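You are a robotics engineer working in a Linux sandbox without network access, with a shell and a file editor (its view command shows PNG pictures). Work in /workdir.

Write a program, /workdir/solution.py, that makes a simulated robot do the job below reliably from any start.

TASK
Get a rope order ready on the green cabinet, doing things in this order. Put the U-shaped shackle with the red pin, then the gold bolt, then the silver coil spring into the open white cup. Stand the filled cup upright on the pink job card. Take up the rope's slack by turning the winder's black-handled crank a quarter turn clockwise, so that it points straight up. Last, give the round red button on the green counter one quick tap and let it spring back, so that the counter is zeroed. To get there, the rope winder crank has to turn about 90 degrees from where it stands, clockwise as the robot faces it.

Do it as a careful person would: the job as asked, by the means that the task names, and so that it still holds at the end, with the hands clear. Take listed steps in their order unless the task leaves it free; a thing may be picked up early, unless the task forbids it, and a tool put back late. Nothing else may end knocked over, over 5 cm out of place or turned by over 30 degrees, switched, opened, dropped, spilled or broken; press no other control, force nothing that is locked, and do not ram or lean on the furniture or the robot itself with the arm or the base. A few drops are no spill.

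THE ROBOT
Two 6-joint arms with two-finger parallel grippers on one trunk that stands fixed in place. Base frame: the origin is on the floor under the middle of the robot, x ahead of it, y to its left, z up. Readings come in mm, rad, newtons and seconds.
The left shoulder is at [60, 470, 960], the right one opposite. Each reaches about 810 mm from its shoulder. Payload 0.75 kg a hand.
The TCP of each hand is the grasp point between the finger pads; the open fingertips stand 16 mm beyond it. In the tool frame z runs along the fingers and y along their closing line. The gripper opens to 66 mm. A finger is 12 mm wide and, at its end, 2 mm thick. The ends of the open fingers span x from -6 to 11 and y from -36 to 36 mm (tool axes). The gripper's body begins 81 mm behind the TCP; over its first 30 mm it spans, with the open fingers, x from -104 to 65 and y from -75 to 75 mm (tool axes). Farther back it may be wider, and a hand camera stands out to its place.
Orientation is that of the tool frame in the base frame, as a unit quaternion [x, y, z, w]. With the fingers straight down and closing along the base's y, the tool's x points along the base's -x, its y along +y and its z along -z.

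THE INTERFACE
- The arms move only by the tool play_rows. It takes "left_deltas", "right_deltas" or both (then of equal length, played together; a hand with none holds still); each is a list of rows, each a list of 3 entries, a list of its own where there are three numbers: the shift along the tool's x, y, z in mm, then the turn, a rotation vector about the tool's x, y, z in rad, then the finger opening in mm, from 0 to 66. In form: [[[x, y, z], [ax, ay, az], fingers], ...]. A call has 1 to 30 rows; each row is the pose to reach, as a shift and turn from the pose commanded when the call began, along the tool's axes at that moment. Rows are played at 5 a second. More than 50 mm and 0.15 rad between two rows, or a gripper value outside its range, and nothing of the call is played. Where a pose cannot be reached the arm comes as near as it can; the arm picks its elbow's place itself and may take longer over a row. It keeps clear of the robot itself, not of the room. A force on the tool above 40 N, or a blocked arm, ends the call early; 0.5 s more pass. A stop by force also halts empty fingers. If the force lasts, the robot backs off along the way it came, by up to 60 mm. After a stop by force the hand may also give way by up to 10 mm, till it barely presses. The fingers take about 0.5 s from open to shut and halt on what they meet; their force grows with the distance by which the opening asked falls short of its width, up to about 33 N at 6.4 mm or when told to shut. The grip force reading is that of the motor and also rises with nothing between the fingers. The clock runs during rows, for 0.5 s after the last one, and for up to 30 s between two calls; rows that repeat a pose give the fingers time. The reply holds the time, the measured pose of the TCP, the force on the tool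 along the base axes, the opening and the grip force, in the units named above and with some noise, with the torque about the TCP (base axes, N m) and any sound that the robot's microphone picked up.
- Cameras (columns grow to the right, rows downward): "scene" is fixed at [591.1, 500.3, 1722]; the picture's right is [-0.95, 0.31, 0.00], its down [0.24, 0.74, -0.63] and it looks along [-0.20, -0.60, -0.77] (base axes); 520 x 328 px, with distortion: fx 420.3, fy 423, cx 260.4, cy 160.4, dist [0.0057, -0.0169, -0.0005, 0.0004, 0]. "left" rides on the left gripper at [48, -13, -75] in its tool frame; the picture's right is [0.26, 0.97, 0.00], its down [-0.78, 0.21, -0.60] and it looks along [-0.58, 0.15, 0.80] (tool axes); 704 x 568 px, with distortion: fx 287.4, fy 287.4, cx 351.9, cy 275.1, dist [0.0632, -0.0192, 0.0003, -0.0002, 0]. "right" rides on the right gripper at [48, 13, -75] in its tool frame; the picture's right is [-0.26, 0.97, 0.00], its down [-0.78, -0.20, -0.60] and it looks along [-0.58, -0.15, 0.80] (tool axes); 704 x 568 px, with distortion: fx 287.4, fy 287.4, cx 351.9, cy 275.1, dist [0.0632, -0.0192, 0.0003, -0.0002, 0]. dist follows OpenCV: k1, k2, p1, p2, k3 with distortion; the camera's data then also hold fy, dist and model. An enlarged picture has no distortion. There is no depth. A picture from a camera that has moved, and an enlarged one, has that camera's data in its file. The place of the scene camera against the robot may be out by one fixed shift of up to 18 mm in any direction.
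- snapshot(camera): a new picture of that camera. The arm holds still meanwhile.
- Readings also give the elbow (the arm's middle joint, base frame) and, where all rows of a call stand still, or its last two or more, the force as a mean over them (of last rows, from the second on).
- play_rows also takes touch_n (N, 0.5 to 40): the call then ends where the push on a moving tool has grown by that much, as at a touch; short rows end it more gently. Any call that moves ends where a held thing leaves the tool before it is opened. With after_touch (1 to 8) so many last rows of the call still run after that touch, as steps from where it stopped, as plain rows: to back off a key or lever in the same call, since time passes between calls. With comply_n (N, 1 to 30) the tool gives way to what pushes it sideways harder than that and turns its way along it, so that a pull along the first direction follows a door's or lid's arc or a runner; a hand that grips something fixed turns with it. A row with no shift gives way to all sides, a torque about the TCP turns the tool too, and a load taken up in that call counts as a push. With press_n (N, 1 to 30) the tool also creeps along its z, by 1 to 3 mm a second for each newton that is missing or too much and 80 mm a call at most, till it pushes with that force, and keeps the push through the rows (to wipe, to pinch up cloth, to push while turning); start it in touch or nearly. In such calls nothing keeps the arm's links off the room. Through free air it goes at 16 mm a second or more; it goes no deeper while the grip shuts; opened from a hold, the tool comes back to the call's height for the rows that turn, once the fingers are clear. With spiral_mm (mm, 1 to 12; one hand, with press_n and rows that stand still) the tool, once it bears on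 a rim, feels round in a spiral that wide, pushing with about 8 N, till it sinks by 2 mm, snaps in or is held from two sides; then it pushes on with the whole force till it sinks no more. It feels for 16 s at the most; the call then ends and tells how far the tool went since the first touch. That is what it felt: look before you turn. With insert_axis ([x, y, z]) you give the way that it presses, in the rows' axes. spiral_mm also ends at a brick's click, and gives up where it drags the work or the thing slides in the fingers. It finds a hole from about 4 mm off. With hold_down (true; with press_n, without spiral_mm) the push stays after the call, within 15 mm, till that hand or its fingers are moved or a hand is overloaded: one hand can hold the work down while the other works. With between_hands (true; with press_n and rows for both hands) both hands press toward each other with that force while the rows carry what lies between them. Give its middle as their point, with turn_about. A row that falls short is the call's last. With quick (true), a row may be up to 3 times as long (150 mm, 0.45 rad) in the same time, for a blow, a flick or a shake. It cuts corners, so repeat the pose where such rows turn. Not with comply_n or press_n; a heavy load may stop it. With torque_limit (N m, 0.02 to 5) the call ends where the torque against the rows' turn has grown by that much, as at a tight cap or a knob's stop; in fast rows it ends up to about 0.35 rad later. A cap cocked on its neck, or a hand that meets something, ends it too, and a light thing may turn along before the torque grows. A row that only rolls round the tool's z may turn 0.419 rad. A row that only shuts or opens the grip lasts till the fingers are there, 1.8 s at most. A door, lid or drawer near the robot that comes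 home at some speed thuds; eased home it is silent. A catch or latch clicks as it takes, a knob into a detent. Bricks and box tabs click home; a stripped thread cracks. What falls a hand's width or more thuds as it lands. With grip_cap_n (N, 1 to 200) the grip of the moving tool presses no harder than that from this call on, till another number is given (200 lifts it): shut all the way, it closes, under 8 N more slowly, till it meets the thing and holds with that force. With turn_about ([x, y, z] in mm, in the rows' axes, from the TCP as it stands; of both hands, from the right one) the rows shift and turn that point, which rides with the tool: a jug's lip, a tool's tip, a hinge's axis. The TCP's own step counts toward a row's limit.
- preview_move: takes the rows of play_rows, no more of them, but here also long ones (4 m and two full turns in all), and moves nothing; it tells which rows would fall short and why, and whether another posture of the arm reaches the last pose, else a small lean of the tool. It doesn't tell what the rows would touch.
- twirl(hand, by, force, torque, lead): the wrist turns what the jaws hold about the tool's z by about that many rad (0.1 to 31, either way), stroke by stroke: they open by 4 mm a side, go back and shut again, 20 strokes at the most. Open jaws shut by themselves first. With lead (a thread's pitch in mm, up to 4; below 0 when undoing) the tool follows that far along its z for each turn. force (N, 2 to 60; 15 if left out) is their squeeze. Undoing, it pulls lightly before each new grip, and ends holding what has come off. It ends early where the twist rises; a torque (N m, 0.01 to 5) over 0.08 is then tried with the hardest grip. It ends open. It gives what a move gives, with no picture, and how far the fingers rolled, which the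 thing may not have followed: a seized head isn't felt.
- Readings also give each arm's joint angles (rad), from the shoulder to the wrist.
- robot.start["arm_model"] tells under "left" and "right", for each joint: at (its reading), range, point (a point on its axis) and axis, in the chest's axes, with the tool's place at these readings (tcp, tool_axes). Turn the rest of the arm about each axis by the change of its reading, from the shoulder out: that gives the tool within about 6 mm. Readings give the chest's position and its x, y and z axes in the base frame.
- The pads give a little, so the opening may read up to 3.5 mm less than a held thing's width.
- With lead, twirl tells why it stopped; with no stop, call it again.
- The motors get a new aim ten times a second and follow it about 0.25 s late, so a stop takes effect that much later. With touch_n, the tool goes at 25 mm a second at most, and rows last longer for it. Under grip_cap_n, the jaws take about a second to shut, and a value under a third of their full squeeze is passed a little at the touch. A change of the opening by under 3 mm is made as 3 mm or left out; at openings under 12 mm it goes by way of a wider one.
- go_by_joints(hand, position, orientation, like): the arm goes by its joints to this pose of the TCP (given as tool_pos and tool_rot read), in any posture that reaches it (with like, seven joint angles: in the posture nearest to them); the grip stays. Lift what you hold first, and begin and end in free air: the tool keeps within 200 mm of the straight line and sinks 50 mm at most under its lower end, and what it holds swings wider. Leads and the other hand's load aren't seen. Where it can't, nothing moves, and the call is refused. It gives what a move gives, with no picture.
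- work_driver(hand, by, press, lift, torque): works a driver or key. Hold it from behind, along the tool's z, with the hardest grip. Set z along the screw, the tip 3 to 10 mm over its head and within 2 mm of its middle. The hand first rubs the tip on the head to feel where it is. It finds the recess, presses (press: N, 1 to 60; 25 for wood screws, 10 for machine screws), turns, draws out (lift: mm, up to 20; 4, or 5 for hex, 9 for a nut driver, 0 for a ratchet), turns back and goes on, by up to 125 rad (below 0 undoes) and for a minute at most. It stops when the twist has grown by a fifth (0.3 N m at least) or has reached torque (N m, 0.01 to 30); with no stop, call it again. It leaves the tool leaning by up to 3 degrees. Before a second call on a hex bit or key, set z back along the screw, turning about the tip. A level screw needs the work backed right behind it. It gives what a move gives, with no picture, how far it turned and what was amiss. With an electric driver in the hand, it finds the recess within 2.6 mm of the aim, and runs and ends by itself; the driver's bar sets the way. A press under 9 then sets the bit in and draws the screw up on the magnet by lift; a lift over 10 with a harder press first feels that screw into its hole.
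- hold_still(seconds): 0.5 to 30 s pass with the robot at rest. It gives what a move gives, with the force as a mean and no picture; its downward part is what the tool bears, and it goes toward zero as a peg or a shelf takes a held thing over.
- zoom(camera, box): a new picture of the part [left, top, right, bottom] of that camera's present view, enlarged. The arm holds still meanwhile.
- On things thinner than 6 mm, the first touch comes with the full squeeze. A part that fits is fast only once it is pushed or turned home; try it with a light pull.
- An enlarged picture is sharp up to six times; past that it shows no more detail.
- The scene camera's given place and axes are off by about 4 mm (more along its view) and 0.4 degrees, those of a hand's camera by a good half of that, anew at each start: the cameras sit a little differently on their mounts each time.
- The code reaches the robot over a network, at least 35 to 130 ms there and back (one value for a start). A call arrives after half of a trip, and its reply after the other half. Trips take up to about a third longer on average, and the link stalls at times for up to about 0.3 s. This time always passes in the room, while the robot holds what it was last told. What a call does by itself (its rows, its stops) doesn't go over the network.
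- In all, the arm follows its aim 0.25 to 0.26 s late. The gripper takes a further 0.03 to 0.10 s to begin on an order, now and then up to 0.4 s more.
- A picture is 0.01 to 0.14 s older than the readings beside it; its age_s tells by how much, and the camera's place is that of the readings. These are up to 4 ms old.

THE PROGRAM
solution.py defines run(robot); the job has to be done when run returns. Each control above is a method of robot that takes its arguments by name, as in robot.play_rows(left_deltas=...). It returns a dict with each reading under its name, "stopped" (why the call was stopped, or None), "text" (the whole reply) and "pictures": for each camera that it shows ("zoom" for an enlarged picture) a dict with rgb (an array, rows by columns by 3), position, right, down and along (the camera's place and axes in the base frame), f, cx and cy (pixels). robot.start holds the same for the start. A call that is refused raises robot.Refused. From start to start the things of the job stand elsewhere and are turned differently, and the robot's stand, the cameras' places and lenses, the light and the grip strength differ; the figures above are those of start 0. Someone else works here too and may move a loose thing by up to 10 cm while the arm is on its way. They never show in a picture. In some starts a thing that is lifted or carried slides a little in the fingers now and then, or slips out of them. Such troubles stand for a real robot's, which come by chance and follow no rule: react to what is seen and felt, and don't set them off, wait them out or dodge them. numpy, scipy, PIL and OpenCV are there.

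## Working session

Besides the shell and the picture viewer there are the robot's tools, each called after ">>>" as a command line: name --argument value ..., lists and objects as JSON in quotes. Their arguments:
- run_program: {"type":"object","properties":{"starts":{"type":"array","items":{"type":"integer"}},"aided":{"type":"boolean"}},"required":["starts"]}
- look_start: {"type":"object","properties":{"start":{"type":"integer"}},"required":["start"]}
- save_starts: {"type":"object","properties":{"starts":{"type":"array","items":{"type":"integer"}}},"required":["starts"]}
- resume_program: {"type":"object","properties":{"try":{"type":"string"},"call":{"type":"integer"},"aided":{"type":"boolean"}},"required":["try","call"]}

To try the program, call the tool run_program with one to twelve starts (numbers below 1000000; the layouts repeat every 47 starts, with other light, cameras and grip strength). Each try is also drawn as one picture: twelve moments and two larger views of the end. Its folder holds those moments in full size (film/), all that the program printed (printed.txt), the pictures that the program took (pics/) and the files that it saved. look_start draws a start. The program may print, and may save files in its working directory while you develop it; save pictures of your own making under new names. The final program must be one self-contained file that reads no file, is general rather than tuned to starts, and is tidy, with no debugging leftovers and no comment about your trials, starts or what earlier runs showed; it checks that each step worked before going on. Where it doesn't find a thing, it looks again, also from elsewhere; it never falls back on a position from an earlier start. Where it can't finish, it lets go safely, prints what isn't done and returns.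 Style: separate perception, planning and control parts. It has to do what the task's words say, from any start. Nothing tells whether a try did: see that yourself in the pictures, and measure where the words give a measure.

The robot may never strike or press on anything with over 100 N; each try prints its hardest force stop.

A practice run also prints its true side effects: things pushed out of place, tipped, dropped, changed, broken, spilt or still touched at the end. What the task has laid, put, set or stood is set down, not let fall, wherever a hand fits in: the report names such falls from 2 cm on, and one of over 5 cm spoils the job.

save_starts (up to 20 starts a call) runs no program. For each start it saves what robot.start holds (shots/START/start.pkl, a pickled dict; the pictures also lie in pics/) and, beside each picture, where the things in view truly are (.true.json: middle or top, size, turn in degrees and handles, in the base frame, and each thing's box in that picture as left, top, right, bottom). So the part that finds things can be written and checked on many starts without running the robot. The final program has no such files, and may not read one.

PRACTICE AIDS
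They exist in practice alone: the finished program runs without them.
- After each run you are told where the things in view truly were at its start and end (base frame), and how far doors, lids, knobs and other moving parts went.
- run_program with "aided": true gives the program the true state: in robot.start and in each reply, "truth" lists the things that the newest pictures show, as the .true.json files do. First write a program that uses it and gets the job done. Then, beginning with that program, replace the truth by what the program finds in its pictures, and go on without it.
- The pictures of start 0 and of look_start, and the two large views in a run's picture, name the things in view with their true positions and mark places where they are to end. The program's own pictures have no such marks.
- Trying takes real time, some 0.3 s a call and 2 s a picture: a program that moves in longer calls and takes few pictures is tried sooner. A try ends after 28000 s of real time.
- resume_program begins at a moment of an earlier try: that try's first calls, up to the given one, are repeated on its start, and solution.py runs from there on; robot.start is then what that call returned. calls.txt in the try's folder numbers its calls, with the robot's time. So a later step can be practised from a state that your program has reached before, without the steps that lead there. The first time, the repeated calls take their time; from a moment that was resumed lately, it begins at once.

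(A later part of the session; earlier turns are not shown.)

>>> run_program --starts '[1,2,3,4]'

```text
start 1: the program ran to its end; ended at 349 s after 320 calls; force stops 0; side effects: coil spring was let fall 2 cm into its place; picture: runs/015_start1/film.png
truly, at the start (base frame, mm): shackle middle [331.0, -324.0, 885.0], turned 169.0 degrees; stain cup middle [492.0, -99.0, 910.0], turned 55.0 degrees; hex bolt middle [347.0, -224.0, 891.0], turned -38.0 degrees; coil spring middle [330.0, -84.0, 889.0], turned -35.0 degrees; index card middle [460.0, -250.0, 881.0], turned 90.0 degrees; rope winder crank middle [534.0, 62.0, 1050.0], turned to 90.0 degrees (shut 0.0, open 360.0); counter reset button middle [461.0, 245.0, 935.0], slid to -0.0 (shut 0.0, open 6.0); rope reel middle [580.0, 250.0, 1180.0], turned to 55.8 degrees (shut 0.0, open 360.0); stock drivers drawer middle [412.0, 0.0, 778.0], slid to 0.0 (shut 0.0, open 288.0); new oil filter middle [580.0, -250.0, 917.0], turned -90.0 degrees; stock spares drawer middle [412.0, -243.0, 778.0], slid to 0.0 (shut 0.0, open 288.0); screwdriver middle [411.0, 94.0, 746.0], turned 0.0 degrees; stock pliers drawer middle [412.0, 243.0, 778.0], slid to 0.0 (shut 0.0, open 288.0)
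truly, at the end (base frame, mm): shackle middle [460.0, -247.0, 892.0], turned -151.0 degrees; stain cup middle [458.0, -252.0, 912.0], turned 38.0 degrees; hex bolt middle [459.0, -236.0, 908.0], turned 2.0 degrees; coil spring middle [472.0, -256.0, 907.0], turned -1.0 degrees; index card middle [463.0, -251.0, 881.0], turned 89.0 degrees; rope winder crank middle [534.0, 62.0, 1050.0], turned to 90.0 degrees (shut 0.0, open 360.0); counter reset button middle [461.0, 245.0, 935.0], slid to -0.0 (shut 0.0, open 6.0); hex nut middle [406.0, -562.0, 886.0], turned -81.0 degrees; rope reel middle [580.0, 250.0, 1180.0], turned to 55.8 degrees (shut 0.0, open 360.0); stock spares drawer middle [412.0, -243.0, 778.0], slid to 0.0 (shut 0.0, open 288.0); hex nut middle [370.0, -600.0, 886.0], turned -108.0 degrees; new oil filter middle [580.0, -250.0, 917.0], turned -90.0 degrees; stock pliers drawer middle [412.0, 243.0, 778.0], slid to 0.0 (shut 0.0, open 288.0); organizer m4 drawer middle [596.0, -507.0, 1229.0], slid to -0.0 (shut 0.0, open 116.0); nut bin middle [550.0, -550.0, 917.0], turned -90.0 degrees; stock bits drawer middle [412.0, -557.0, 778.0], slid to 0.0 (shut 0.0, open 288.0)
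truly, parts that move: rope winder crank turns from 0 (shut) to 360 (open) degrees: 90 at the start, 90 to 90 on the way, 90 at the end; counter reset button slides from 0 (shut) to 6 (open) mm: -0 at the start, -0 to -0 on the way, -0 at the end; rope reel turns from 0 (shut) to 360 (open) degrees: 55.8 at the start, 55.8 to 55.8 on the way, 55.8 at the end; stock drivers drawer slides from 0 (shut) to 288 (open) mm: 0 at the start, 0 to 0 on the way, 0 at the end; stock spares drawer slides from 0 (shut) to 288 (open) mm: 0 at the start, 0 to 0 on the way, 0 at the end; stock pliers drawer slides from 0 (shut) to 288 (open) mm: 0 at the start, 0 to 0 on the way, 0 at the end; organizer m4 drawer slides from 0 (shut) to 116 (open) mm: -0 at the start, -0 to -0 on the way, -0 at the end; organizer 5/16 drawer slides from 0 (shut) to 116 (open) mm: 0 at the start, 0 to 0 on the way, 0 at the end
 take shackle [ 0.6 -0.6 -0.1] 46.8
 fill [-1.8  1.4 -3.1] 46.8 0.96
 wedged 47.6 51.3
   in cup shackle 454.5
 take bolt [0.3 0.5 0.5] 18.2
 fill [-1.3  0.2  2.3] 18.2 1.15
   in cup bolt 686.5
 take spring [-2.4 -0.2  2.1] 17.9
 fill [ 1.8  2.3 16.5] 17.9 1.10
   in cup spring 0.71
 card [ 28.5 151.5   0. ] [0. 0. 0.]
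 take cup [1.9 1.2 0.2] 3.4
Trouble: the card was not found
Trouble: the card was not found
Trouble: the card was not found
Trouble: the card was not found
Trouble: the card was not found
Trouble: the card was not found
Not done: stand the cup on the card; turn the crank up; tap the button

start 2: the program ran to its end; ended at 184 s after 136 calls; force stops 1, the hardest at 40 N; side effects: none; picture: runs/015_start2/film.png
truly, at the start (base frame, mm): shackle middle [388.0, -381.0, 885.0], turned 132.0 degrees; stain cup middle [678.0, -226.0, 910.0], turned 11.0 degrees; hex bolt middle [432.0, -289.0, 891.0], turned 66.0 degrees; coil spring middle [390.0, -177.0, 889.0], turned -134.0 degrees; index card middle [530.0, -412.0, 881.0], turned 108.0 degrees; rope winder crank middle [584.0, -38.0, 1050.0], turned to 90.0 degrees (shut 0.0, open 360.0); squeeze bottle middle [380.0, 584.0, 1486.0], turned -102.0 degrees; shop towel middle [530.0, 724.0, 1001.0], its own corners [[378.0, 802.0, 1001.0], [379.0, 797.0, 1003.0], [679.0, 798.0, 1003.0], [679.0, 798.0, 1001.0]], 56% lying open; stock drivers drawer middle [462.0, -100.0, 778.0], slid to 0.0 (shut 0.0, open 288.0); rope reel middle [630.0, 150.0, 1180.0], turned to 55.8 degrees (shut 0.0, open 360.0); stock spares drawer middle [462.0, -343.0, 778.0], slid to 0.0 (shut 0.0, open 288.0)
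truly, at the end (base frame, mm): shackle middle [537.0, -408.0, 892.0], turned -167.0 degrees; stain cup middle [532.0, -409.0, 912.0], turned -12.0 degrees; hex bolt middle [527.0, -387.0, 906.0], turned 19.0 degrees; coil spring middle [536.0, -422.0, 906.0], turned 176.0 degrees; index card middle [532.0, -414.0, 881.0], turned 108.0 degrees; rope winder crank middle [584.0, -40.0, 1052.0], turned to 179.3 degrees (shut 0.0, open 360.0); counter reset button middle [511.0, 145.0, 935.0], slid to -0.0 (shut 0.0, open 6.0); hex nut middle [456.0, -662.0, 886.0], turned -81.0 degrees; hex nut middle [420.0, -700.0, 886.0], turned -108.0 degrees; stock spares drawer middle [462.0, -343.0, 778.0], slid to 0.0 (shut 0.0, open 288.0); rope reel middle [630.0, 150.0, 1180.0], turned to 111.2 degrees (shut 0.0, open 360.0); new oil filter middle [650.0, -390.0, 917.0], turned -90.0 degrees; stock pliers drawer middle [462.0, 143.0, 778.0], slid to 0.0 (shut 0.0, open 288.0); hex nut middle [460.0, -728.0, 886.0], turned -70.0 degrees; organizer m4 drawer middle [646.0, -607.0, 1229.0], slid to -0.0 (shut 0.0, open 116.0); nut bin middle [600.0, -650.0, 917.0], turned -90.0 degrees
truly, parts that move: rope winder crank turns from 0 (shut) to 360 (open) degrees: 90 at the start, 87.1 to 179.3 on the way, 179.3 at the end; stock drivers drawer slides from 0 (shut) to 288 (open) mm: 0 at the start, 0 to 0 on the way, 0 at the end; rope reel turns from 0 (shut) to 360 (open) degrees: 55.8 at the start, 54 to 111.2 on the way, 111.2 at the end; stock spares drawer slides from 0 (shut) to 288 (open) mm: 0 at the start, 0 to 0 on the way, 0 at the end; organizer m4 drawer slides from 0 (shut) to 116 (open) mm: -0 at the start, -0 to -0 on the way, -0 at the end; organizer 5/16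 drawer slides from 0 (shut) to 116 (open) mm: 0 at the start, 0 to 0 on the way, 0 at the end; organizer clips drawer slides from 0 (shut) to 116 (open) mm: 0 at the start, 0 to 0 on the way, 0 at the end; organizer m5 drawer slides from 0 (shut) to 116 (open) mm: 0 at the start, 0 to 0 on the way, 0 at the end
 take cup [ 1.3 -2.1  0.1] 4.8
 take shackle [0.  0.8 0.7] 46.6
 fill [-0.6 -0.1 -3. ] 46.6 1.11
 wedged 46.6 51.1
   in cup shackle 468.75
 take bolt [ 0.1 -1.   0.4] 18.1
 fill [-0.8  0.2 -1.1] 18.1 1.21
   in cup bolt 672.75
 take spring [0.5 1.  0.4] 18.1
 fill [-1.  -0.2 -2.5] 17.8 1.12
   in cup spring 0.64
 card [ 42.  150.5   0. ] [0. 0. 0.]
 take cup [-0.1 -0.  -1.6] 1.9
 card [2.3 5.6 0. ] [0. 0. 0.]
   crank -1.0 0.71
 wound [90.  90.8] [-8.3, 20.3, -0.3]
   crank 88.75259778045537 0.71
   [call 130 stopped: stopped in row 3 (left hand): the force on the tool passed its limit at 40 N (the readings are from after the stop); the commanded pose is now the mea]
   [call 130: heard: click]
 tap 1 True 2

start 3: the program ran to its end; ended at 220 s after 170 calls; force stops 1, the hardest at 40 N; side effects: shackle was dropped, not set down; shackle was let fall 10 cm into its place; picture: runs/015_start3/film.png
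truly, at the start (base frame, mm): shackle middle [386.0, -195.0, 885.0], turned -24.0 degrees; stain cup middle [631.0, -183.0, 910.0], turned 167.0 degrees; hex bolt middle [369.0, -311.0, 891.0], turned 79.0 degrees; coil spring middle [430.0, -55.0, 889.0], turned 157.0 degrees; index card middle [557.0, -359.0, 881.0], turned -112.0 degrees; rope winder crank middle [584.0, 12.0, 1050.0], turned to 90.0 degrees (shut 0.0, open 360.0); counter reset button middle [511.0, 195.0, 935.0], slid to -0.0 (shut 0.0, open 6.0); rope reel middle [630.0, 200.0, 1180.0], turned to 55.8 degrees (shut 0.0, open 360.0); stock spares drawer middle [462.0, -293.0, 778.0], slid to 0.0 (shut 0.0, open 288.0); stock drivers drawer middle [462.0, -50.0, 778.0], slid to 0.0 (shut 0.0, open 288.0); screwdriver middle [497.0, -101.0, 746.0], turned 21.0 degrees; carburetor middle [417.0, -348.0, 763.0], turned -84.0 degrees; stock pliers drawer middle [462.0, 193.0, 778.0], slid to 0.0 (shut 0.0, open 288.0); screwdriver middle [461.0, 44.0, 746.0], turned 0.0 degrees
truly, at the end (base frame, mm): shackle middle [569.0, -377.0, 892.0], turned 57.0 degrees; stain cup middle [555.0, -375.0, 912.0], turned 116.0 degrees; hex bolt middle [570.0, -360.0, 908.0], turned -36.0 degrees; coil spring middle [559.0, -391.0, 907.0], turned 149.0 degrees; index card middle [554.0, -376.0, 881.0], turned -118.0 degrees; rope winder crank middle [584.0, 10.0, 1052.0], turned to 178.3 degrees (shut 0.0, open 360.0); counter reset button middle [511.0, 195.0, 935.0], slid to -0.0 (shut 0.0, open 6.0); hex nut middle [456.0, -612.0, 886.0], turned -81.0 degrees; rope reel middle [630.0, 200.0, 1180.0], turned to 110.6 degrees (shut 0.0, open 360.0); hex nut middle [420.0, -650.0, 886.0], turned -108.0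 degrees; stock spares drawer middle [462.0, -293.0, 778.0], slid to 0.0 (shut 0.0, open 288.0); organizer m4 drawer middle [646.0, -557.0, 1229.0], slid to -0.0 (shut 0.0, open 116.0); stock pliers drawer middle [462.0, 193.0, 778.0], slid to 0.0 (shut 0.0, open 288.0); hex nut middle [460.0, -678.0, 886.0], turned -70.0 degrees; organizer 5/16 drawer middle [646.0, -557.0, 1295.0], slid to 0.0 (shut 0.0, open 116.0); nut bin middle [600.0, -600.0, 917.0], turned -90.0 degrees
truly, parts that move: rope winder crank turns from 0 (shut) to 360 (open) degrees: 90 at the start, 88.1 to 178.3 on the way, 178.3 at the end; counter reset button slides from 0 (shut) to 6 (open) mm: -0 at the start, -0 to 5.1 on the way, -0 at the end; rope reel turns from 0 (shut) to 360 (open) degrees: 55.8 at the start, 54.6 to 110.6 on the way, 110.6 at the end; stock spares drawer slides from 0 (shut) to 288 (open) mm: 0 at the start, 0 to 0 on the way, 0 at the end; stock drivers drawer slides from 0 (shut) to 288 (open) mm: 0 at the start, 0 to 0 on the way, 0 at the end; stock pliers drawer slides from 0 (shut) to 288 (open) mm: 0 at the start, 0 to 0 on the way, 0 at the end; organizer m4 drawer slides from 0 (shut) to 116 (open) mm: -0 at the start, -0 to -0 on the way, -0 at the end; organizer 5/16 drawer slides from 0 (shut) to 116 (open) mm: 0 at the start, 0 to 0 on the way, 0 at the end
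 take cup [ 0.7  0.7 -1.8] 4.6
   [call 21 stopped: stopped in row 1 (right hand): the held thing left the tool; the commanded pose is now the measured one]
Trouble: what was held slipped out of the fingers
 take cup [-1.2 -2.  -0.4] 2.0
 take shackle [-0.5  0.2  0.5] 46.5
   [call 51 stopped: stopped in row 9 (right hand): the held thing left the tool; the commanded pose is now the measured one]
Trouble: what was held slipped out of the fingers
   in cup shackle 481.5
 take bolt [ 0.8 -0.5  0.8] 18.2
 fill [ 0.6 -1.9  1.3] 18.2 1.23
   in cup bolt 666.75
 take spring [0.  0.2 0.9] 18.8
 fill [-0.3 -0.1  0. ] 18.8 1.19
   in cup spring 0.58
 card [-36.5 141.    0. ] [0. 0. 0.]
 take cup [ 0.2 -3.3 -1.3] 4.0
   [call 101 stopped: stopped in row 8 (right hand): the held thing left the tool; the commanded pose is now the measured one]
Trouble: what was held slipped out of the fingers
 card [-17.  34.   0.] [0. 0. 0.]
 take cup [-0.3  1.3 -1.4] 4.0
 card [-0.8 16.6  0. ] [0. 0. 0.]
 take cup [0.2 1.2 0.5] 4.3
 card [2. 2. 0.] [0. 0. 0.]
   crank -1.0 0.75
 wound [90.  89.8] [-10.4, 18.9, 0.0]
   crank 86.75685724600372 0.70
   [call 164 stopped: stopped in row 3 (left hand): the force on the tool passed its limit at 40 N (the readings are from after the stop); the commanded pose is now the mea]
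   [call 164: heard: click]
 tap 1 True 2

start 4: the program ran to its end; ended at 500 s after 446 calls; force stops 0; side effects: none; picture: runs/015_start4/film.png
truly, at the start (base frame, mm): shackle middle [431.0, -334.0, 885.0], turned -110.0 degrees; stain cup middle [659.0, -158.0, 910.0], turned -95.0 degrees; hex bolt middle [500.0, -190.0, 891.0], turned -146.0 degrees; coil spring middle [471.0, 57.0, 889.0], turned -92.0 degrees; index card middle [570.0, -290.0, 881.0], turned -108.0 degrees; rope winder crank middle [634.0, 62.0, 1050.0], turned to 90.0 degrees (shut 0.0, open 360.0); counter reset button middle [561.0, 245.0, 935.0], slid to -0.0 (shut 0.0, open 6.0); rope reel middle [680.0, 250.0, 1180.0], turned to 55.8 degrees (shut 0.0, open 360.0); stock spares drawer middle [512.0, -243.0, 778.0], slid to 0.0 (shut 0.0, open 288.0); carburetor middle [467.0, -298.0, 763.0], turned -84.0 degrees
truly, at the end (base frame, mm): shackle middle [567.0, -298.0, 892.0], turned -155.0 degrees; stain cup middle [564.0, -292.0, 912.0], turned -107.0 degrees; hex bolt middle [553.0, -274.0, 904.0], turned -144.0 degrees; coil spring middle [564.0, -319.0, 906.0], turned -5.0 degrees; index card middle [568.0, -291.0, 881.0], turned -107.0 degrees; rope winder crank middle [634.0, 62.0, 1050.0], turned to 90.0 degrees (shut 0.0, open 360.0); counter reset button middle [561.0, 245.0, 935.0], slid to -0.0 (shut 0.0, open 6.0); carburetor middle [467.0, -298.0, 763.0], turned -84.0 degrees; hex nut middle [506.0, -562.0, 886.0], turned -81.0 degrees; stock spares drawer middle [512.0, -243.0, 778.0], slid to 0.0 (shut 0.0, open 288.0); hex nut middle [470.0, -600.0, 886.0], turned -108.0 degrees; rope reel middle [680.0, 250.0, 1180.0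], turned to 55.8 degrees (shut 0.0, open 360.0); new oil filter middle [700.0, -291.0, 917.0], turned -90.0 degrees; stock pliers drawer middle [512.0, 243.0, 778.0], slid to 0.0 (shut 0.0, open 288.0); hex nut middle [510.0, -628.0, 886.0], turned -70.0 degrees; organizer m4 drawer middle [696.0, -507.0, 1229.0], slid to -0.0 (shut 0.0, open 116.0)
truly, parts that move: rope winder crank turns from 0 (shut) to 360 (open) degrees: 90 at the start, 90 to 90 on the way, 90 at the end; counter reset button slides from 0 (shut) to 6 (open) mm: -0 at the start, -0 to -0 on the way, -0 at the end; rope reel turns from 0 (shut) to 360 (open) degrees: 55.8 at the start, 55.8 to 55.8 on the way, 55.8 at the end; stock spares drawer slides from 0 (shut) to 288 (open) mm: 0 at the start, 0 to 0 on the way, 0 at the end; stock pliers drawer slides from 0 (shut) to 288 (open) mm: 0 at the start, 0 to 0 on the way, 0 at the end; organizer m4 drawer slides from 0 (shut) to 116 (open) mm: -0 at the start, -0 to -0 on the way, -0 at the end; stock drivers drawer slides from 0 (shut) to 288 (open) mm: 0 at the start, 0 to 0 on the way, 0 at the end; stock brushes drawer slides from 0 (shut) to 288 (open) mm: 0 at the start, 0 to 0 on the way, 0 at the end
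 take cup [ 1.3 -1.  -0.6] 2.0
 take shackle [ 2.3 -0.8  1.3] 46.4
 fill [ 0.   0.  -4.1] 46.4 1.05
 wedged 46.8 50.9
   in cup shackle 446.25
 take bolt [2.  1.7 5.4] 18.2
 fill [1.3 1.7 5.5] 18.2 1.29
   in cup bolt 534.75
 take spring [ 0.  -1.2  4.7] 0.0
Trouble: the fingers missed the spring
 take spring [ 1.5  0.1 -1. ] 0.0
Trouble: the fingers missed the spring
 take spring [0.  0.2 3.1] 0.0
Trouble: the fingers missed the spring
 take spring [-1.1  0.3  1.9] 0.0
Trouble: the fingers missed the spring
 take spring [-0.9 -1.4 -0.7] 0.0
Trouble: the fingers missed the spring
 take spring [ 0.8  0.4 -0.1] 14.6
 fill [ 0.3 -0.1 -2. ] 14.6 1.12
   in cup spring 0.69
 card [-105.5  199.5    0. ] [0. 0. 0.]
 take cup [-0.6 -2.9  0.9] 1.9
 card [10.5 -8.5  0. ] [0. 0. 0.]
 take cup [ 1.4 -0.3 -0. ] 1.9
Trouble: the card was not found
Trouble: the card was not found
Trouble: the card was not found
Trouble: the card was not found
Trouble: the card was not found
Trouble: the card was not found
Not done: stand the cup on the card; turn the crank up; tap the button
```

```bash
cd /workdir; wc -l src/*; cat src/00_head.py src/10_model.py
```

```text
  124 src/00_head.py
   88 src/10_model.py
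  330 src/20_calib.py
  269 src/25_things.py
  136 src/30_plan.py
  160 src/35_moves.py
  152 src/40_control.py
  406 src/50_task.py
 1665 total
"""Get a rope order ready: fill the cup, stand it on the job card, turn the crank, zero the counter.

Lengths are in mm, angles in rad. Everything is worked out in the station frame: the base frame's
axes, with the origin on the floor under the crank's pivot. Where that lies is found in the pictures.
"""
import itertools
from dataclasses import dataclass

import cv2
import numpy as np
from scipy import ndimage, optimize
from scipy.spatial.transform import Rotation

# ======================================================================================
# Geometry
# ======================================================================================
X, Y, Z = np.eye(3)


def about(axis, angle):
    """Rotation matrices about coordinate axis 0, 1 or 2, for one angle or an array of them."""
    angle = np.asarray(angle, float)
    i, j = (axis + 1) % 3, (axis + 2) % 3
    rot = np.zeros(angle.shape + (3, 3))
    rot[..., axis, axis] = 1
    rot[..., i, i] = rot[..., j, j] = np.cos(angle)
    rot[..., j, i] = np.sin(angle)
    rot[..., i, j] = -np.sin(angle)
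    return rot


def from_rotvec(vector):
    return Rotation.from_rotvec(vector).as_matrix()


def to_rotvec(rot):
    return Rotation.from_matrix(rot).as_rotvec()


def norm(vector):
    return np.linalg.norm(vector, axis=-1)


def unit(vector):
    return vector / np.maximum(norm(vector), 1e-9)[..., None]


def heading(angle):
    """Level unit vectors at these angles from x."""
    return np.stack([np.cos(angle), np.sin(angle), np.zeros_like(angle)], -1)


def at_height(point, z):
    return np.array([point[0], point[1], z], float)


def grid(*axes):
    """All combinations of the given values, one a row."""
    return np.stack(np.meshgrid(*axes, indexing='ij'), -1).reshape(-1, len(axes)).astype(float)


@dataclass
class Pose:
    """Place and axes of the tool, or arrays of them."""
    pos: np.ndarray
    rot: np.ndarray

    def back(self, distance):
        """This pose drawn back along the fingers."""
        return Pose(self.pos - distance * self.rot[..., 2], self.rot)

    def shifted(self, shift):
        return Pose(self.pos + shift, self.rot)

    def turned(self, rot, centre):
        return Pose(centre + (self.pos - centre) @ rot.T, rot @ self.rot)

    def local(self, balls):
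        """Balls (x, y, z, radius) in the tool frame of this pose."""
        return np.c_[(balls[:, :3] - self.pos) @ self.rot, balls[:, 3]]

    def near(self, other, shift, turn):
        return norm(self.pos - other.pos) < shift and norm(to_rotvec(self.rot @ other.rot.T)) < turn

    def __getitem__(self, index):
        return Pose(self.pos[index], self.rot[index])


class Box:
    """A box along the station's axes."""

    def __init__(self, x, y, z):
        self.low, self.high = np.array([x, y, z], float).T

    def distance(self, points):
        out = np.maximum(self.low - points, points - self.high)
        return norm(np.maximum(out, 0)) + np.minimum(out.max(-1), 0)

    def outline(self):
        return grid(*zip(self.low, self.high))


class Rod:
    """A cylinder between two points."""

    def __init__(self, start, end, radius):
        start, end = np.array(start, float), np.array(end, float)
        self.middle, self.axis = (start + end) / 2, unit(end - start)
        self.half, self.radius = norm(end - start) / 2, radius

    def distance(self, points):
        offset = points - self.middle
        along = offset @ self.axis
        across = np.sqrt(np.maximum((offset ** 2).sum(-1) - along ** 2, 0)) - self.radius
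        along = np.abs(along) - self.half
        return np.hypot(np.maximum(across, 0), np.maximum(along, 0)) + np.minimum(np.maximum(across, along), 0)

    def outline(self):
        u = unit(np.cross(self.axis, Z if abs(self.axis[2]) < 0.9 else X))
        angle = np.linspace(0, 2 * np.pi, 20, endpoint=False)[:, None]
        ring = self.middle + self.radius * (np.cos(angle) * u + np.sin(angle) * np.cross(self.axis, u))
        return np.vstack([ring - self.half * self.axis, ring + self.half * self.axis])


# ======================================================================================
# Shapes of the station and of the robot
# ======================================================================================
TOP = 880.0
CABINET = Box((-170, 220), (-440, 320), (0, TOP))
PLATE = Box((-20, 160), (-80, 250), (TOP, 900))
FLANGES = Box((-20, 160), (-100, 270), (TOP, 884))
COUNTER = Box((0, 100), (120, 250), (900, 1010))
BUTTON = np.array([-15.0, 185.0, 935.0])
PIVOT = np.array([0.0, 0.0, 1050.0])
CRANK_RADIUS = 70.0
WINDER = [
    COUNTER,
    Box((135, 160), (-25, 25), (900, 1080)),            # post
    Rod((12, 0, 1050), (128, 0, 1050), 50),             # drum
    Rod((-8, 0, 1050), (12, 0, 1050), 15),              # hub
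    Rod((58, 190, 1180), (162, 190, 1180), 102),        # reel
    Rod((60, 0, 1003), (60, 130, 1003), 8),             # rope
]
SURROUNDINGS = [
    Box((230, 600), (-2000, 2000), (0, 2500)),          # wall
    Box((-220, 230), (-1500, -480), (0, 905)),          # cabinet on the right
    Box((-120, 230), (-1500, -555), (0, 965)),          # bins on it
    Box((55, 230), (-1500, -510), (1185, 1700)),        # organiser on the wall
    Box((-195, -145), (515, 565), (0, 2000)),           # shelf on the left: post, lower and upper boards
    Box((-195, 230), (530, 1500), (0, 1005)),
    Box((-195, 230), (530, 1500), (1365, 2000)),
]

# Cross-sections of a finger along the tool's z: z, x from, x to, inner and outer y beyond the opening.
FINGER = np.array([[16, -2, 10, 0, 2], [-20, -15, 17, 3, 17], [-40, -21, 20, 5, 24],
                   [-48, -23, 28, 6, 25], [-58, -24, 28, 6, 25], [-78, -20, 20, 6, 25]], float)
TIP = np.array([4.0, 0.0, 16.0])
TIP_CORNER = np.array([8.6, 0.5, 16.0])
WIDE_OPEN = 66.0


def finger_corners(section, side, opening):
    z, *xs, inner, outer = section
    return grid(xs, side * (opening / 2 + np.array([inner, outer])), [z])


class Kinematics:
    """One arm in closed form: yaw, shoulder, elbow and a spherical wrist, upright at zero."""
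    JOINTS = [0, 1, 3, 4, 5, 6]

    def __init__(self, model, chest):
        points = np.array(model['point'], float) + chest
        self.shoulder, elbow, wrist = points[[1, 3, 5]]
        self.upper, self.fore = norm(elbow - self.shoulder), norm(wrist - elbow)
        self.hand = norm(np.array(model['tcp']) + chest - wrist)
        side = np.sign(model['axis'][0][2])
        self.signs = np.array([side, 1, 1, side, 1, side])
        self.low, self.high = np.array(model['range'], float)[self.JOINTS].T
        angles = self.angles(model['at'])
        reach = elbow - self.shoulder
        self.bend = np.arctan2(reach @ heading(angles[0]), reach[2]) - angles[1]

    def angles(self, reading):
        return np.array(reading, float)[self.JOINTS] * self.signs

    def links(self, q):
        """Elbow, wrist, TCP and the tool's axes for joint angles (..., 6)."""
        yaw = about(2, q[..., 0])
        elbow = self.shoulder + self.upper * (yaw @ about(1, q[..., 1] + self.bend))[..., 2]
        forearm = yaw @ about(1, q[..., 1] + q[..., 2])
        wrist = elbow + self.fore * forearm[..., 2]
        rot = forearm @ about(2, q[..., 3]) @ about(1, q[..., 4]) @ about(2, q[..., 5])
        return elbow, wrist, wrist + self.hand * rot[..., 2], rot

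    def forward(self, q):
        return self.links(q)[2:]

    def inverse(self, pos, rot):
        """Joint angles with the elbow up and the wrist bent down; out of reach, the arm is straight."""
        wrist = pos - self.hand * rot[..., 2] - self.shoulder
        out, span = np.hypot(wrist[..., 0], wrist[..., 1]), norm(wrist)
        cosine = (span ** 2 - self.upper ** 2 - self.fore ** 2) / (2 * self.upper * self.fore)
        fold = np.arccos(np.clip(cosine, -1, 1))
        lean = np.arctan2(out, wrist[..., 2]) - np.arctan2(self.fore * np.sin(fold),
                                                          self.upper + self.fore * np.cos(fold))
        yaw = np.arctan2(wrist[..., 1], wrist[..., 0])
        rest = np.swapaxes(about(2, yaw) @ about(1, lean + fold), -1, -2) @ rot
        return np.stack(np.broadcast_arrays(
            yaw, lean - self.bend, fold + self.bend, np.arctan2(rest[..., 1, 2], rest[..., 0, 2]),
            np.arccos(np.clip(rest[..., 2, 2], -1, 1)), np.arctan2(rest[..., 2, 1], -rest[..., 2, 0])), -1)
```

```bash
cd /workdir; cat src/50_task.py
```

```text
# ======================================================================================
# The job
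# ======================================================================================
def required(value, complaint):
    if value is None:
        raise Trouble(complaint)
    return value


class Worker:
    """Moving about, looking, and taking up and putting down with the right hand."""
    # Looks that cover the top: x, y, distance, pitch and turn to the side.
    SURVEY = [(-80, -300, 280, 0.1, 0), (90, -330, 280, 0.3, -0.3), (-80, -100, 260, 0.2, 0.3)]
    SEARCH = [(90, -200, 260, 0.3, 0.1), (-140, -380, 200, 0, -0.3), (-140, -220, 200, 0, 0), (-130, -20, 200, 0.2, 0.3),
              (0, -380, 200, 0.1, 0), (0, -200, 200, 0.1, 0), (170, -380, 220, 0.3, -0.2), (-110, 130, 260, 0.6, 0.3)]
    RESTS = {'left': np.array([-220, 340, 1130]), 'right': np.array([-220, -380, 1130])}

    def __init__(self, robot):
        self.robot, self.world = robot, World()
        self.left, self.right = Arm(robot, 'left'), Arm(robot, 'right')
        self.held = None        # the thing in the right hand as it lay, and the pose and opening that took it

    def other(self, arm):
        return self.left if arm is self.right else self.right

    def planner(self, arm, *without):
        return Planner(arm.calibration, self.world.solids(*without) + self.other(arm).solids(), arm.load)

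    def travel(self, arm, q, speed=200):
        """Go through free air to a posture."""
        arm.take_bearings()
        path = required(None if q is None else self.planner(arm).route(arm.q, q, arm.width),
                        f'there is no clear way for the {arm.side} arm')
        arm.at_rest = False
        arm.follow(path, speed)

    def go_to(self, arm, pose, speed=200):
        self.travel(arm, arm.calibration.joints(pose.pos, pose.rot), speed)

    def rest(self, arm):
        if not arm.at_rest:
            self.travel(arm, self.planner(arm).rest_near(self.RESTS[arm.side], arm.width))
            arm.at_rest = True

    def aim(self, arm, x, y, distance, pitch=0.1, side=0.0, z=TOP):
        """Point the hand's camera at a place, past what the hand carries; False if no posture does."""
        planner, target = self.planner(arm), np.array([x, y, z], float)
        if len(arm.load):
            target += 0.35 * distance * heading(planner.bearing(target))
        else:
            arm.opening = WIDE_OPEN
        q = planner.look_at(target, distance, arm.q, WIDE_OPEN, pitch, side)
        if q is not None:
            self.travel(arm, q)
        return q is not None

    def look(self, arm):
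        view = arm.look()
        arm.calibration.anchor(view)
        self.world.update(view, arm.load_corners())
        return view

    def find_bearings(self):
        """Find the station, and survey the top with the right hand."""
        arms, pictures = (self.left, self.right), self.robot.start['pictures']
        scene = View(pictures['scene'])
        first = [arm.calibration.level(pictures[arm.side], WIDE_OPEN) for arm in arms]
        station = find_station([scene] + first)
        for arm in arms:
            arm.calibration.start_at(station)
        self.left.at_rest = self.left.pose().pos[1] > 250
        self.rest(self.left)
        views = first[1:] + [self.right.look() for look in self.SURVEY if self.aim(self.right, *look)]
        self.right.calibration.start_at(np.zeros(3))
        for view in views:
            self.right.calibration.place(view)
        station = find_station([scene] + views)
        for arm in arms:
            arm.calibration.start_at(station)
        for view in views[::-1]:
            self.right.calibration.anchor(view)
        for view in views:
            self.right.calibration.place(view)
            self.world.update(view, [])
        self.search(FILTER)

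    def search(self, kind):
        """A thing as it lies, looked for from place to place if that is not known well; None if it is not found."""
        things = self.world.things

        def known():
            return kind in things and things[kind].error < KNOWN

        def looks():
            for look in [None] + self.SURVEY[:1] + self.SEARCH + self.SURVEY[1:]:
                if look:
                    yield look
                if kind in things and (not look or kind in self.world.in_sight):
                    yield *things[kind].pos[:2] - [25, 0], 230
                    yield *things[kind].pos[:2], 190, 0.1, 0.5

        for look in looks():
            if known():
                break
            if self.aim(self.right, *look):
                self.look(self.right)
        return things[kind] if known() else None

    def know(self, kind):
        return required(self.search(kind), f'the {kind.name} was not found')

    def approach(self, kind, plan, distance):
        """Hover over a thing, and see that it is still there. plan(thing) gives a pose and more, as is returned."""
        arm, unseen = self.right, None
        for _ in range(5):
            thing = self.know(kind)
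            self.go_to(arm, plan(thing)[0].back(distance))
            self.look(arm)
            now = self.world.things[kind]
            hidden_again = unseen is not None and norm(now.pos - unseen) < 10 and now.error < LOST
            if kind not in self.world.in_sight and not hidden_again:
                unseen, now.error = now.pos, max(now.error, DOUBTFUL)
            elif norm(now.pos - thing.pos) < 20 and now.error < KNOWN:
                planned = plan(now)
                if not planned[0].back(distance).near(arm.pose(), 25, 0.3):
                    self.go_to(arm, planned[0].back(distance))
                return planned
        raise Trouble(f'the {kind.name} is not seen from near by')

    def take(self, kind, pose, opening, load, widths):
        """Reach down, close on a thing and lift it. The grip's width tells whether it is held."""
        arm, thing = self.right, self.world.things[kind]
        thing.error = DOUBTFUL
        arm.opening, arm.way_out = opening, (pose.back(60), opening)
        arm.slide(pose.back(50))
        arm.slide(pose.back(32))
        arm.settle(pose.back(32))
        arm.slide(pose, 50, free=False)
        error = arm.pose().pos - pose.pos
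        arm.grip(0, 3)
        print(' take', kind.name, error, arm.width)
        if not widths[0] < arm.width < widths[1]:
            raise Trouble(f'the fingers missed the {kind.name}')
        self.world.remove(kind)
        self.held, arm.way_out = (thing, pose, opening), None
        arm.carry(load, widths[0])
        arm.slide(pose.shifted(CARRY) if kind is CUP else pose.back(45), 60, free=False)

    def give_up_hold(self):
        """Note that what the hand held lies about under it from now on."""
        pose = self.right.pose()
        self.world.add(self.held[0].kind, pose.pos + pose.rot @ self.right.load[:, :3].mean(0))
        self.held = None
        self.right.carry()

    def put_down(self, pose):
        """Set what the hand holds down on the top, with the tool at this pose, and draw back."""
        arm, opening = self.right, self.held[2]
        self.go_to(arm, pose.shifted(CARRY), 100)
        arm.way_out = (pose.shifted(CARRY), opening)
        arm.slide(pose, 30, free=False)
        self.give_up_hold()
        arm.way_out = (pose.back(60), opening)
        arm.draw_back()

    def let_go(self):
        """After trouble, get the hands clear, and set down what is still held."""
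        arm = self.right
        if self.held and arm.width < arm.least_width:
            self.give_up_hold()
        for each in (self.left, arm):
            each.draw_back()
        if self.held:
            thing, pose, _ = self.held
            place = plan_spare_place(self.planner(arm), self.world.things[CARD], thing.pos, 55)
            self.put_down(pose.shifted(place - thing.pos))


class Job(Worker):
    """The steps of the job. Each checks its result, and can be begun again after trouble."""
    EASY_REACH = 600
    UPRIGHT = np.pi / 2

    def __init__(self, robot):
        super().__init__(robot)
        self.last_filling = None
        self.winder_arm = None
        self.tap_depth = 18.0

    def move_cup(self, goal):
        arm = self.right

        def pinch(cup):
            take, stand = required(plan_pinch(self.planner(arm, CUP), cup, goal), 'the cup is out of reach')
            return take, stand, take.local(balls_of(cup))

        take, stand, load = self.approach(CUP, pinch, 85)
        self.take(CUP, take, PINCH_OPENING, load, (0.6, 9))
        self.put_down(stand)
        self.aim(arm, *goal[:2], 170)

    def bring_cup_near(self):
        """The fingers only fit into the cup from nearly straight above, so it must not stand too far away."""
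        cup, card = self.know(CUP), self.know(CARD)
        if norm((cup.pos - self.planner(self.right).shoulder)[:2]) > self.EASY_REACH:
            for kind in HOLDS:
                if kind in self.world.lying:
                    self.search(kind)
            self.move_cup(plan_spare_place(self.planner(self.right, CUP), card, cup.pos, 55))
            self.look(self.right)

    def lies_in_cup(self, kind, view=None):
        """Whether a part that left the fingers near the cup is in it; if so it is no longer sought on the top."""
        arm, part = self.right, self.world.things.get(kind)
        if part is None or part.error < KNOWN or norm(part.pos - self.know(CUP).pos) > 90:
            return False

        def views():
            if view and CUP in self.world.in_sight:
                yield view
            for shift, side in ((0, 0), (25, 0.6)):
                if self.aim(arm, *self.know(CUP).pos[:2] + [shift, 0], 170, -0.1, side):
                    yield self.look(arm)

        seen = any(shows_in_cup(each, kind, self.world.things[CUP]) for each in views())
        if seen or (norm(part.pos - self.know(CUP).pos) < 45 and not self.search(kind)):
            self.world.remove(kind)
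            return True
        return False

    def put_in_cup(self, kind):
        arm, hold = self.right, HOLDS[kind]

        def grasp(part):
            return required(plan_grasp(self.planner(arm, kind), part, arm.pose().rot), f'the {kind.name} is out of reach')

        def filling(cup):
            return required(plan_filling(self.planner(arm, CUP), cup, hold, self.last_filling), 'the cup is out of reach')

        if self.lies_in_cup(kind):
            return
        self.bring_cup_near()
        self.take(kind, *self.approach(kind, grasp, 60), (0.45 * hold.width, hold.width + 9))
        above, inside = self.approach(CUP, filling, FILL_HOVER)
        arm.slide(above)
        arm.way_out = (above, 0)
        arm.slide(inside, 60, free=False)
        print(' fill', arm.pose().pos - inside.pos, arm.width, '%.2f' % arm.q[2])
        self.release_in_cup(hold)
        self.last_filling = inside.rot if hold.aside else None
        arm.draw_back()
        arm.opening = WIDE_OPEN
        arm.slide(above.back(FILL_HOVER))
        if not self.lies_in_cup(kind, self.look(arm)):
            raise Trouble(f'the {kind.name} did not get into the cup')

    def release_in_cup(self, hold):
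        """Open the fingers; where the cup's wall stops them, they close again and try higher up."""
        arm, width = self.right, self.right.width
        self.give_up_hold()
        for _ in range(4):
            arm.grip(width + hold.let_go, 2)
            if arm.width > arm.opening - 1.2:
                return
            print(' wedged', arm.width, arm.opening)
            arm.grip(width, 2)
            arm.slide(arm.pose().shifted(8 * Z), 40, free=False)

    def stand_cup_on_card(self):
        for _ in range(3):
            card, cup = self.know(CARD), self.know(CUP)
            goal = plan_place_on_card(self.planner(self.right, CUP), card)
            print(' card', cup.pos - card.pos, goal - card.pos)
            if norm(cup.pos - card.pos) < norm(goal - card.pos) + 11:
                return
            self.move_cup(goal)
            self.world.things[CARD].error = DOUBTFUL
            self.look(self.right)
        raise Trouble('the cup does not stand on the card')

    def choose_winder_arm(self):
        """Choose the arm that reaches crank and button best, and let it get its bearings there."""
        def cost(arm):
            planner = Planner(arm.calibration, self.world.solids('crank'))
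            return plan_crank(planner, self.world.crank, self.UPRIGHT)[1] + min(plan_tap(planner)[1], 5)

        self.left.calibration.start_at(-self.right.calibration.state[6:9])
        self.change_to(min((self.left, self.right), key=cost))

    def change_to(self, arm):
        self.rest(self.other(arm))
        for look in ((-30, 170, 230, 0.6, 0.0, 920), (-20, 40, 230, 0.6, 0.2, 950)):
            if self.aim(arm, *look):
                self.look(arm)
        self.winder_arm = arm

    def see_crank(self):
        angle = crank_angle(self.look(self.winder_arm), self.world.crank)
        if angle is not None:
            self.world.crank = angle

    def turn_crank(self):
        def plan():
            return required(plan_crank(self.planner(arm, 'crank'), self.world.crank, self.UPRIGHT)[0],
                            'the crank is out of reach')

        if not self.winder_arm:
            self.choose_winder_arm()
        arm = self.winder_arm
        arm.opening = WIDE_OPEN
        self.go_to(arm, plan().back(CRANK_HOVER))
        self.see_crank()
        if abs(self.world.crank - self.UPRIGHT) > np.radians(5):
            hold = plan()
            if not hold.back(CRANK_HOVER).near(arm.pose(), 25, 0.3):
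                self.go_to(arm, hold.back(CRANK_HOVER))
            self.wind(arm, hold)
            arm.opening = WIDE_OPEN
            arm.grip(WIDE_OPEN)
            self.see_crank()
        if abs(self.world.crank - self.UPRIGHT) > np.radians(5):
            raise Trouble('the crank does not point up')

    def wind(self, arm, hold):
        """Take the handle and turn it, further than planned by as much as the hand trails, till it is upright."""
        start = commanded = self.world.crank
        arm.opening, arm.way_out = CRANK_OPENING, (hold.back(CRANK_HOVER), CRANK_OPENING)
        arm.slide(hold.back(55))
        arm.settle(hold.back(55))
        arm.slide(hold, 50)
        arm.grip(0, 3)
        if not 15 < arm.width < 30:
            raise Trouble('the fingers missed the crank')
        handle = arm.pose().local(np.array([[*crank_solids(start)[1].middle, 0]]))[0, :3]
        try:
            for _ in range(4):
                missing = self.UPRIGHT - self.world.crank
                if abs(missing) < np.radians(1.5) or abs(commanded + missing - self.UPRIGHT) > 0.5:
                    break
                arc = [hold.turned(about(0, a - start), PIVOT) for a in np.linspace(commanded, commanded + missing, 20)]
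                arm.follow(np.array([arm.calibration.joints(p.pos, p.rot) for p in arc[1:]]), 70, free=False)
                commanded += missing
                self.feel_crank(arm, handle)
                print(' wound', np.degrees([commanded, self.world.crank]), arm.reply[arm.side + '_wrist_force'])
        finally:
            self.feel_crank(arm, handle)
            arm.way_out = (hold.turned(about(0, self.world.crank - start), PIVOT).back(CRANK_HOVER), CRANK_OPENING)
        arm.slide(arm.pose(), free=False)
        arm.draw_back()

    def feel_crank(self, arm, handle):
        """Take the crank's angle from where the hand holds its handle."""
        _, y, z = arm.pose().pos + arm.pose().rot @ handle - PIVOT
        self.world.crank = np.arctan2(z, y)

    def tap_button(self):
        if plan_tap(self.planner(self.winder_arm))[0] is None:
            self.change_to(self.other(self.winder_arm))
        arm = self.winder_arm
        touch = required(plan_tap(self.planner(arm))[0], 'the button is out of reach')
        arm.opening = WIDE_OPEN
        self.go_to(arm, touch.back(70))
        before = counter_zeros(self.look(arm))
        arm.opening, arm.way_out = 0, (touch.back(70), 0)
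        arm.slide(touch.shifted(-40 * X))
        arm.slide(touch.shifted(-15 * X))
        arm.settle(touch.shifted(-15 * X))
        arm.stroke([touch.shifted(depth * X) for depth in (self.tap_depth, self.tap_depth, -12, -30)])
        clicked = 'click' in arm.reply['text']
        self.tap_depth = min(self.tap_depth + 8, 32)
        arm.draw_back()
        arm.grip(WIDE_OPEN, 2)
        after = counter_zeros(self.look(arm))
        print(' tap', before, clicked, after)
        if not clicked and after < 2:
            raise Trouble('the counter is not zeroed')

    def attempt(self, step, tries):
        """Do a step, clearing the hands and beginning again after trouble. Returns the last trouble, or None."""
        last = None
        for _ in range(tries):
            try:
                self.let_go()
                return step()
            except (Trouble, self.robot.Refused) as trouble:
                print('Trouble:', trouble)
                last = trouble
        return last

    def finish(self):
        self.rest(self.right)
        self.rest(self.left)


def run(robot):
    job = Job(robot)
    steps = [('find the station', job.find_bearings)]
    steps += [(f'put the {kind.name} into the cup', lambda kind=kind: job.put_in_cup(kind)) for kind in HOLDS]
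    steps += [('stand the cup on the card', job.stand_cup_on_card), ('turn the crank up', job.turn_crank),
              ('tap the button', job.tap_button)]
    for number, (_, step) in enumerate(steps):
        if job.attempt(step, 6):
            print('Not done:', '; '.join(name for name, _ in steps[number:]))
            break
    if job.attempt(job.finish, 3):
        print('Not done: draw the hands back')
```

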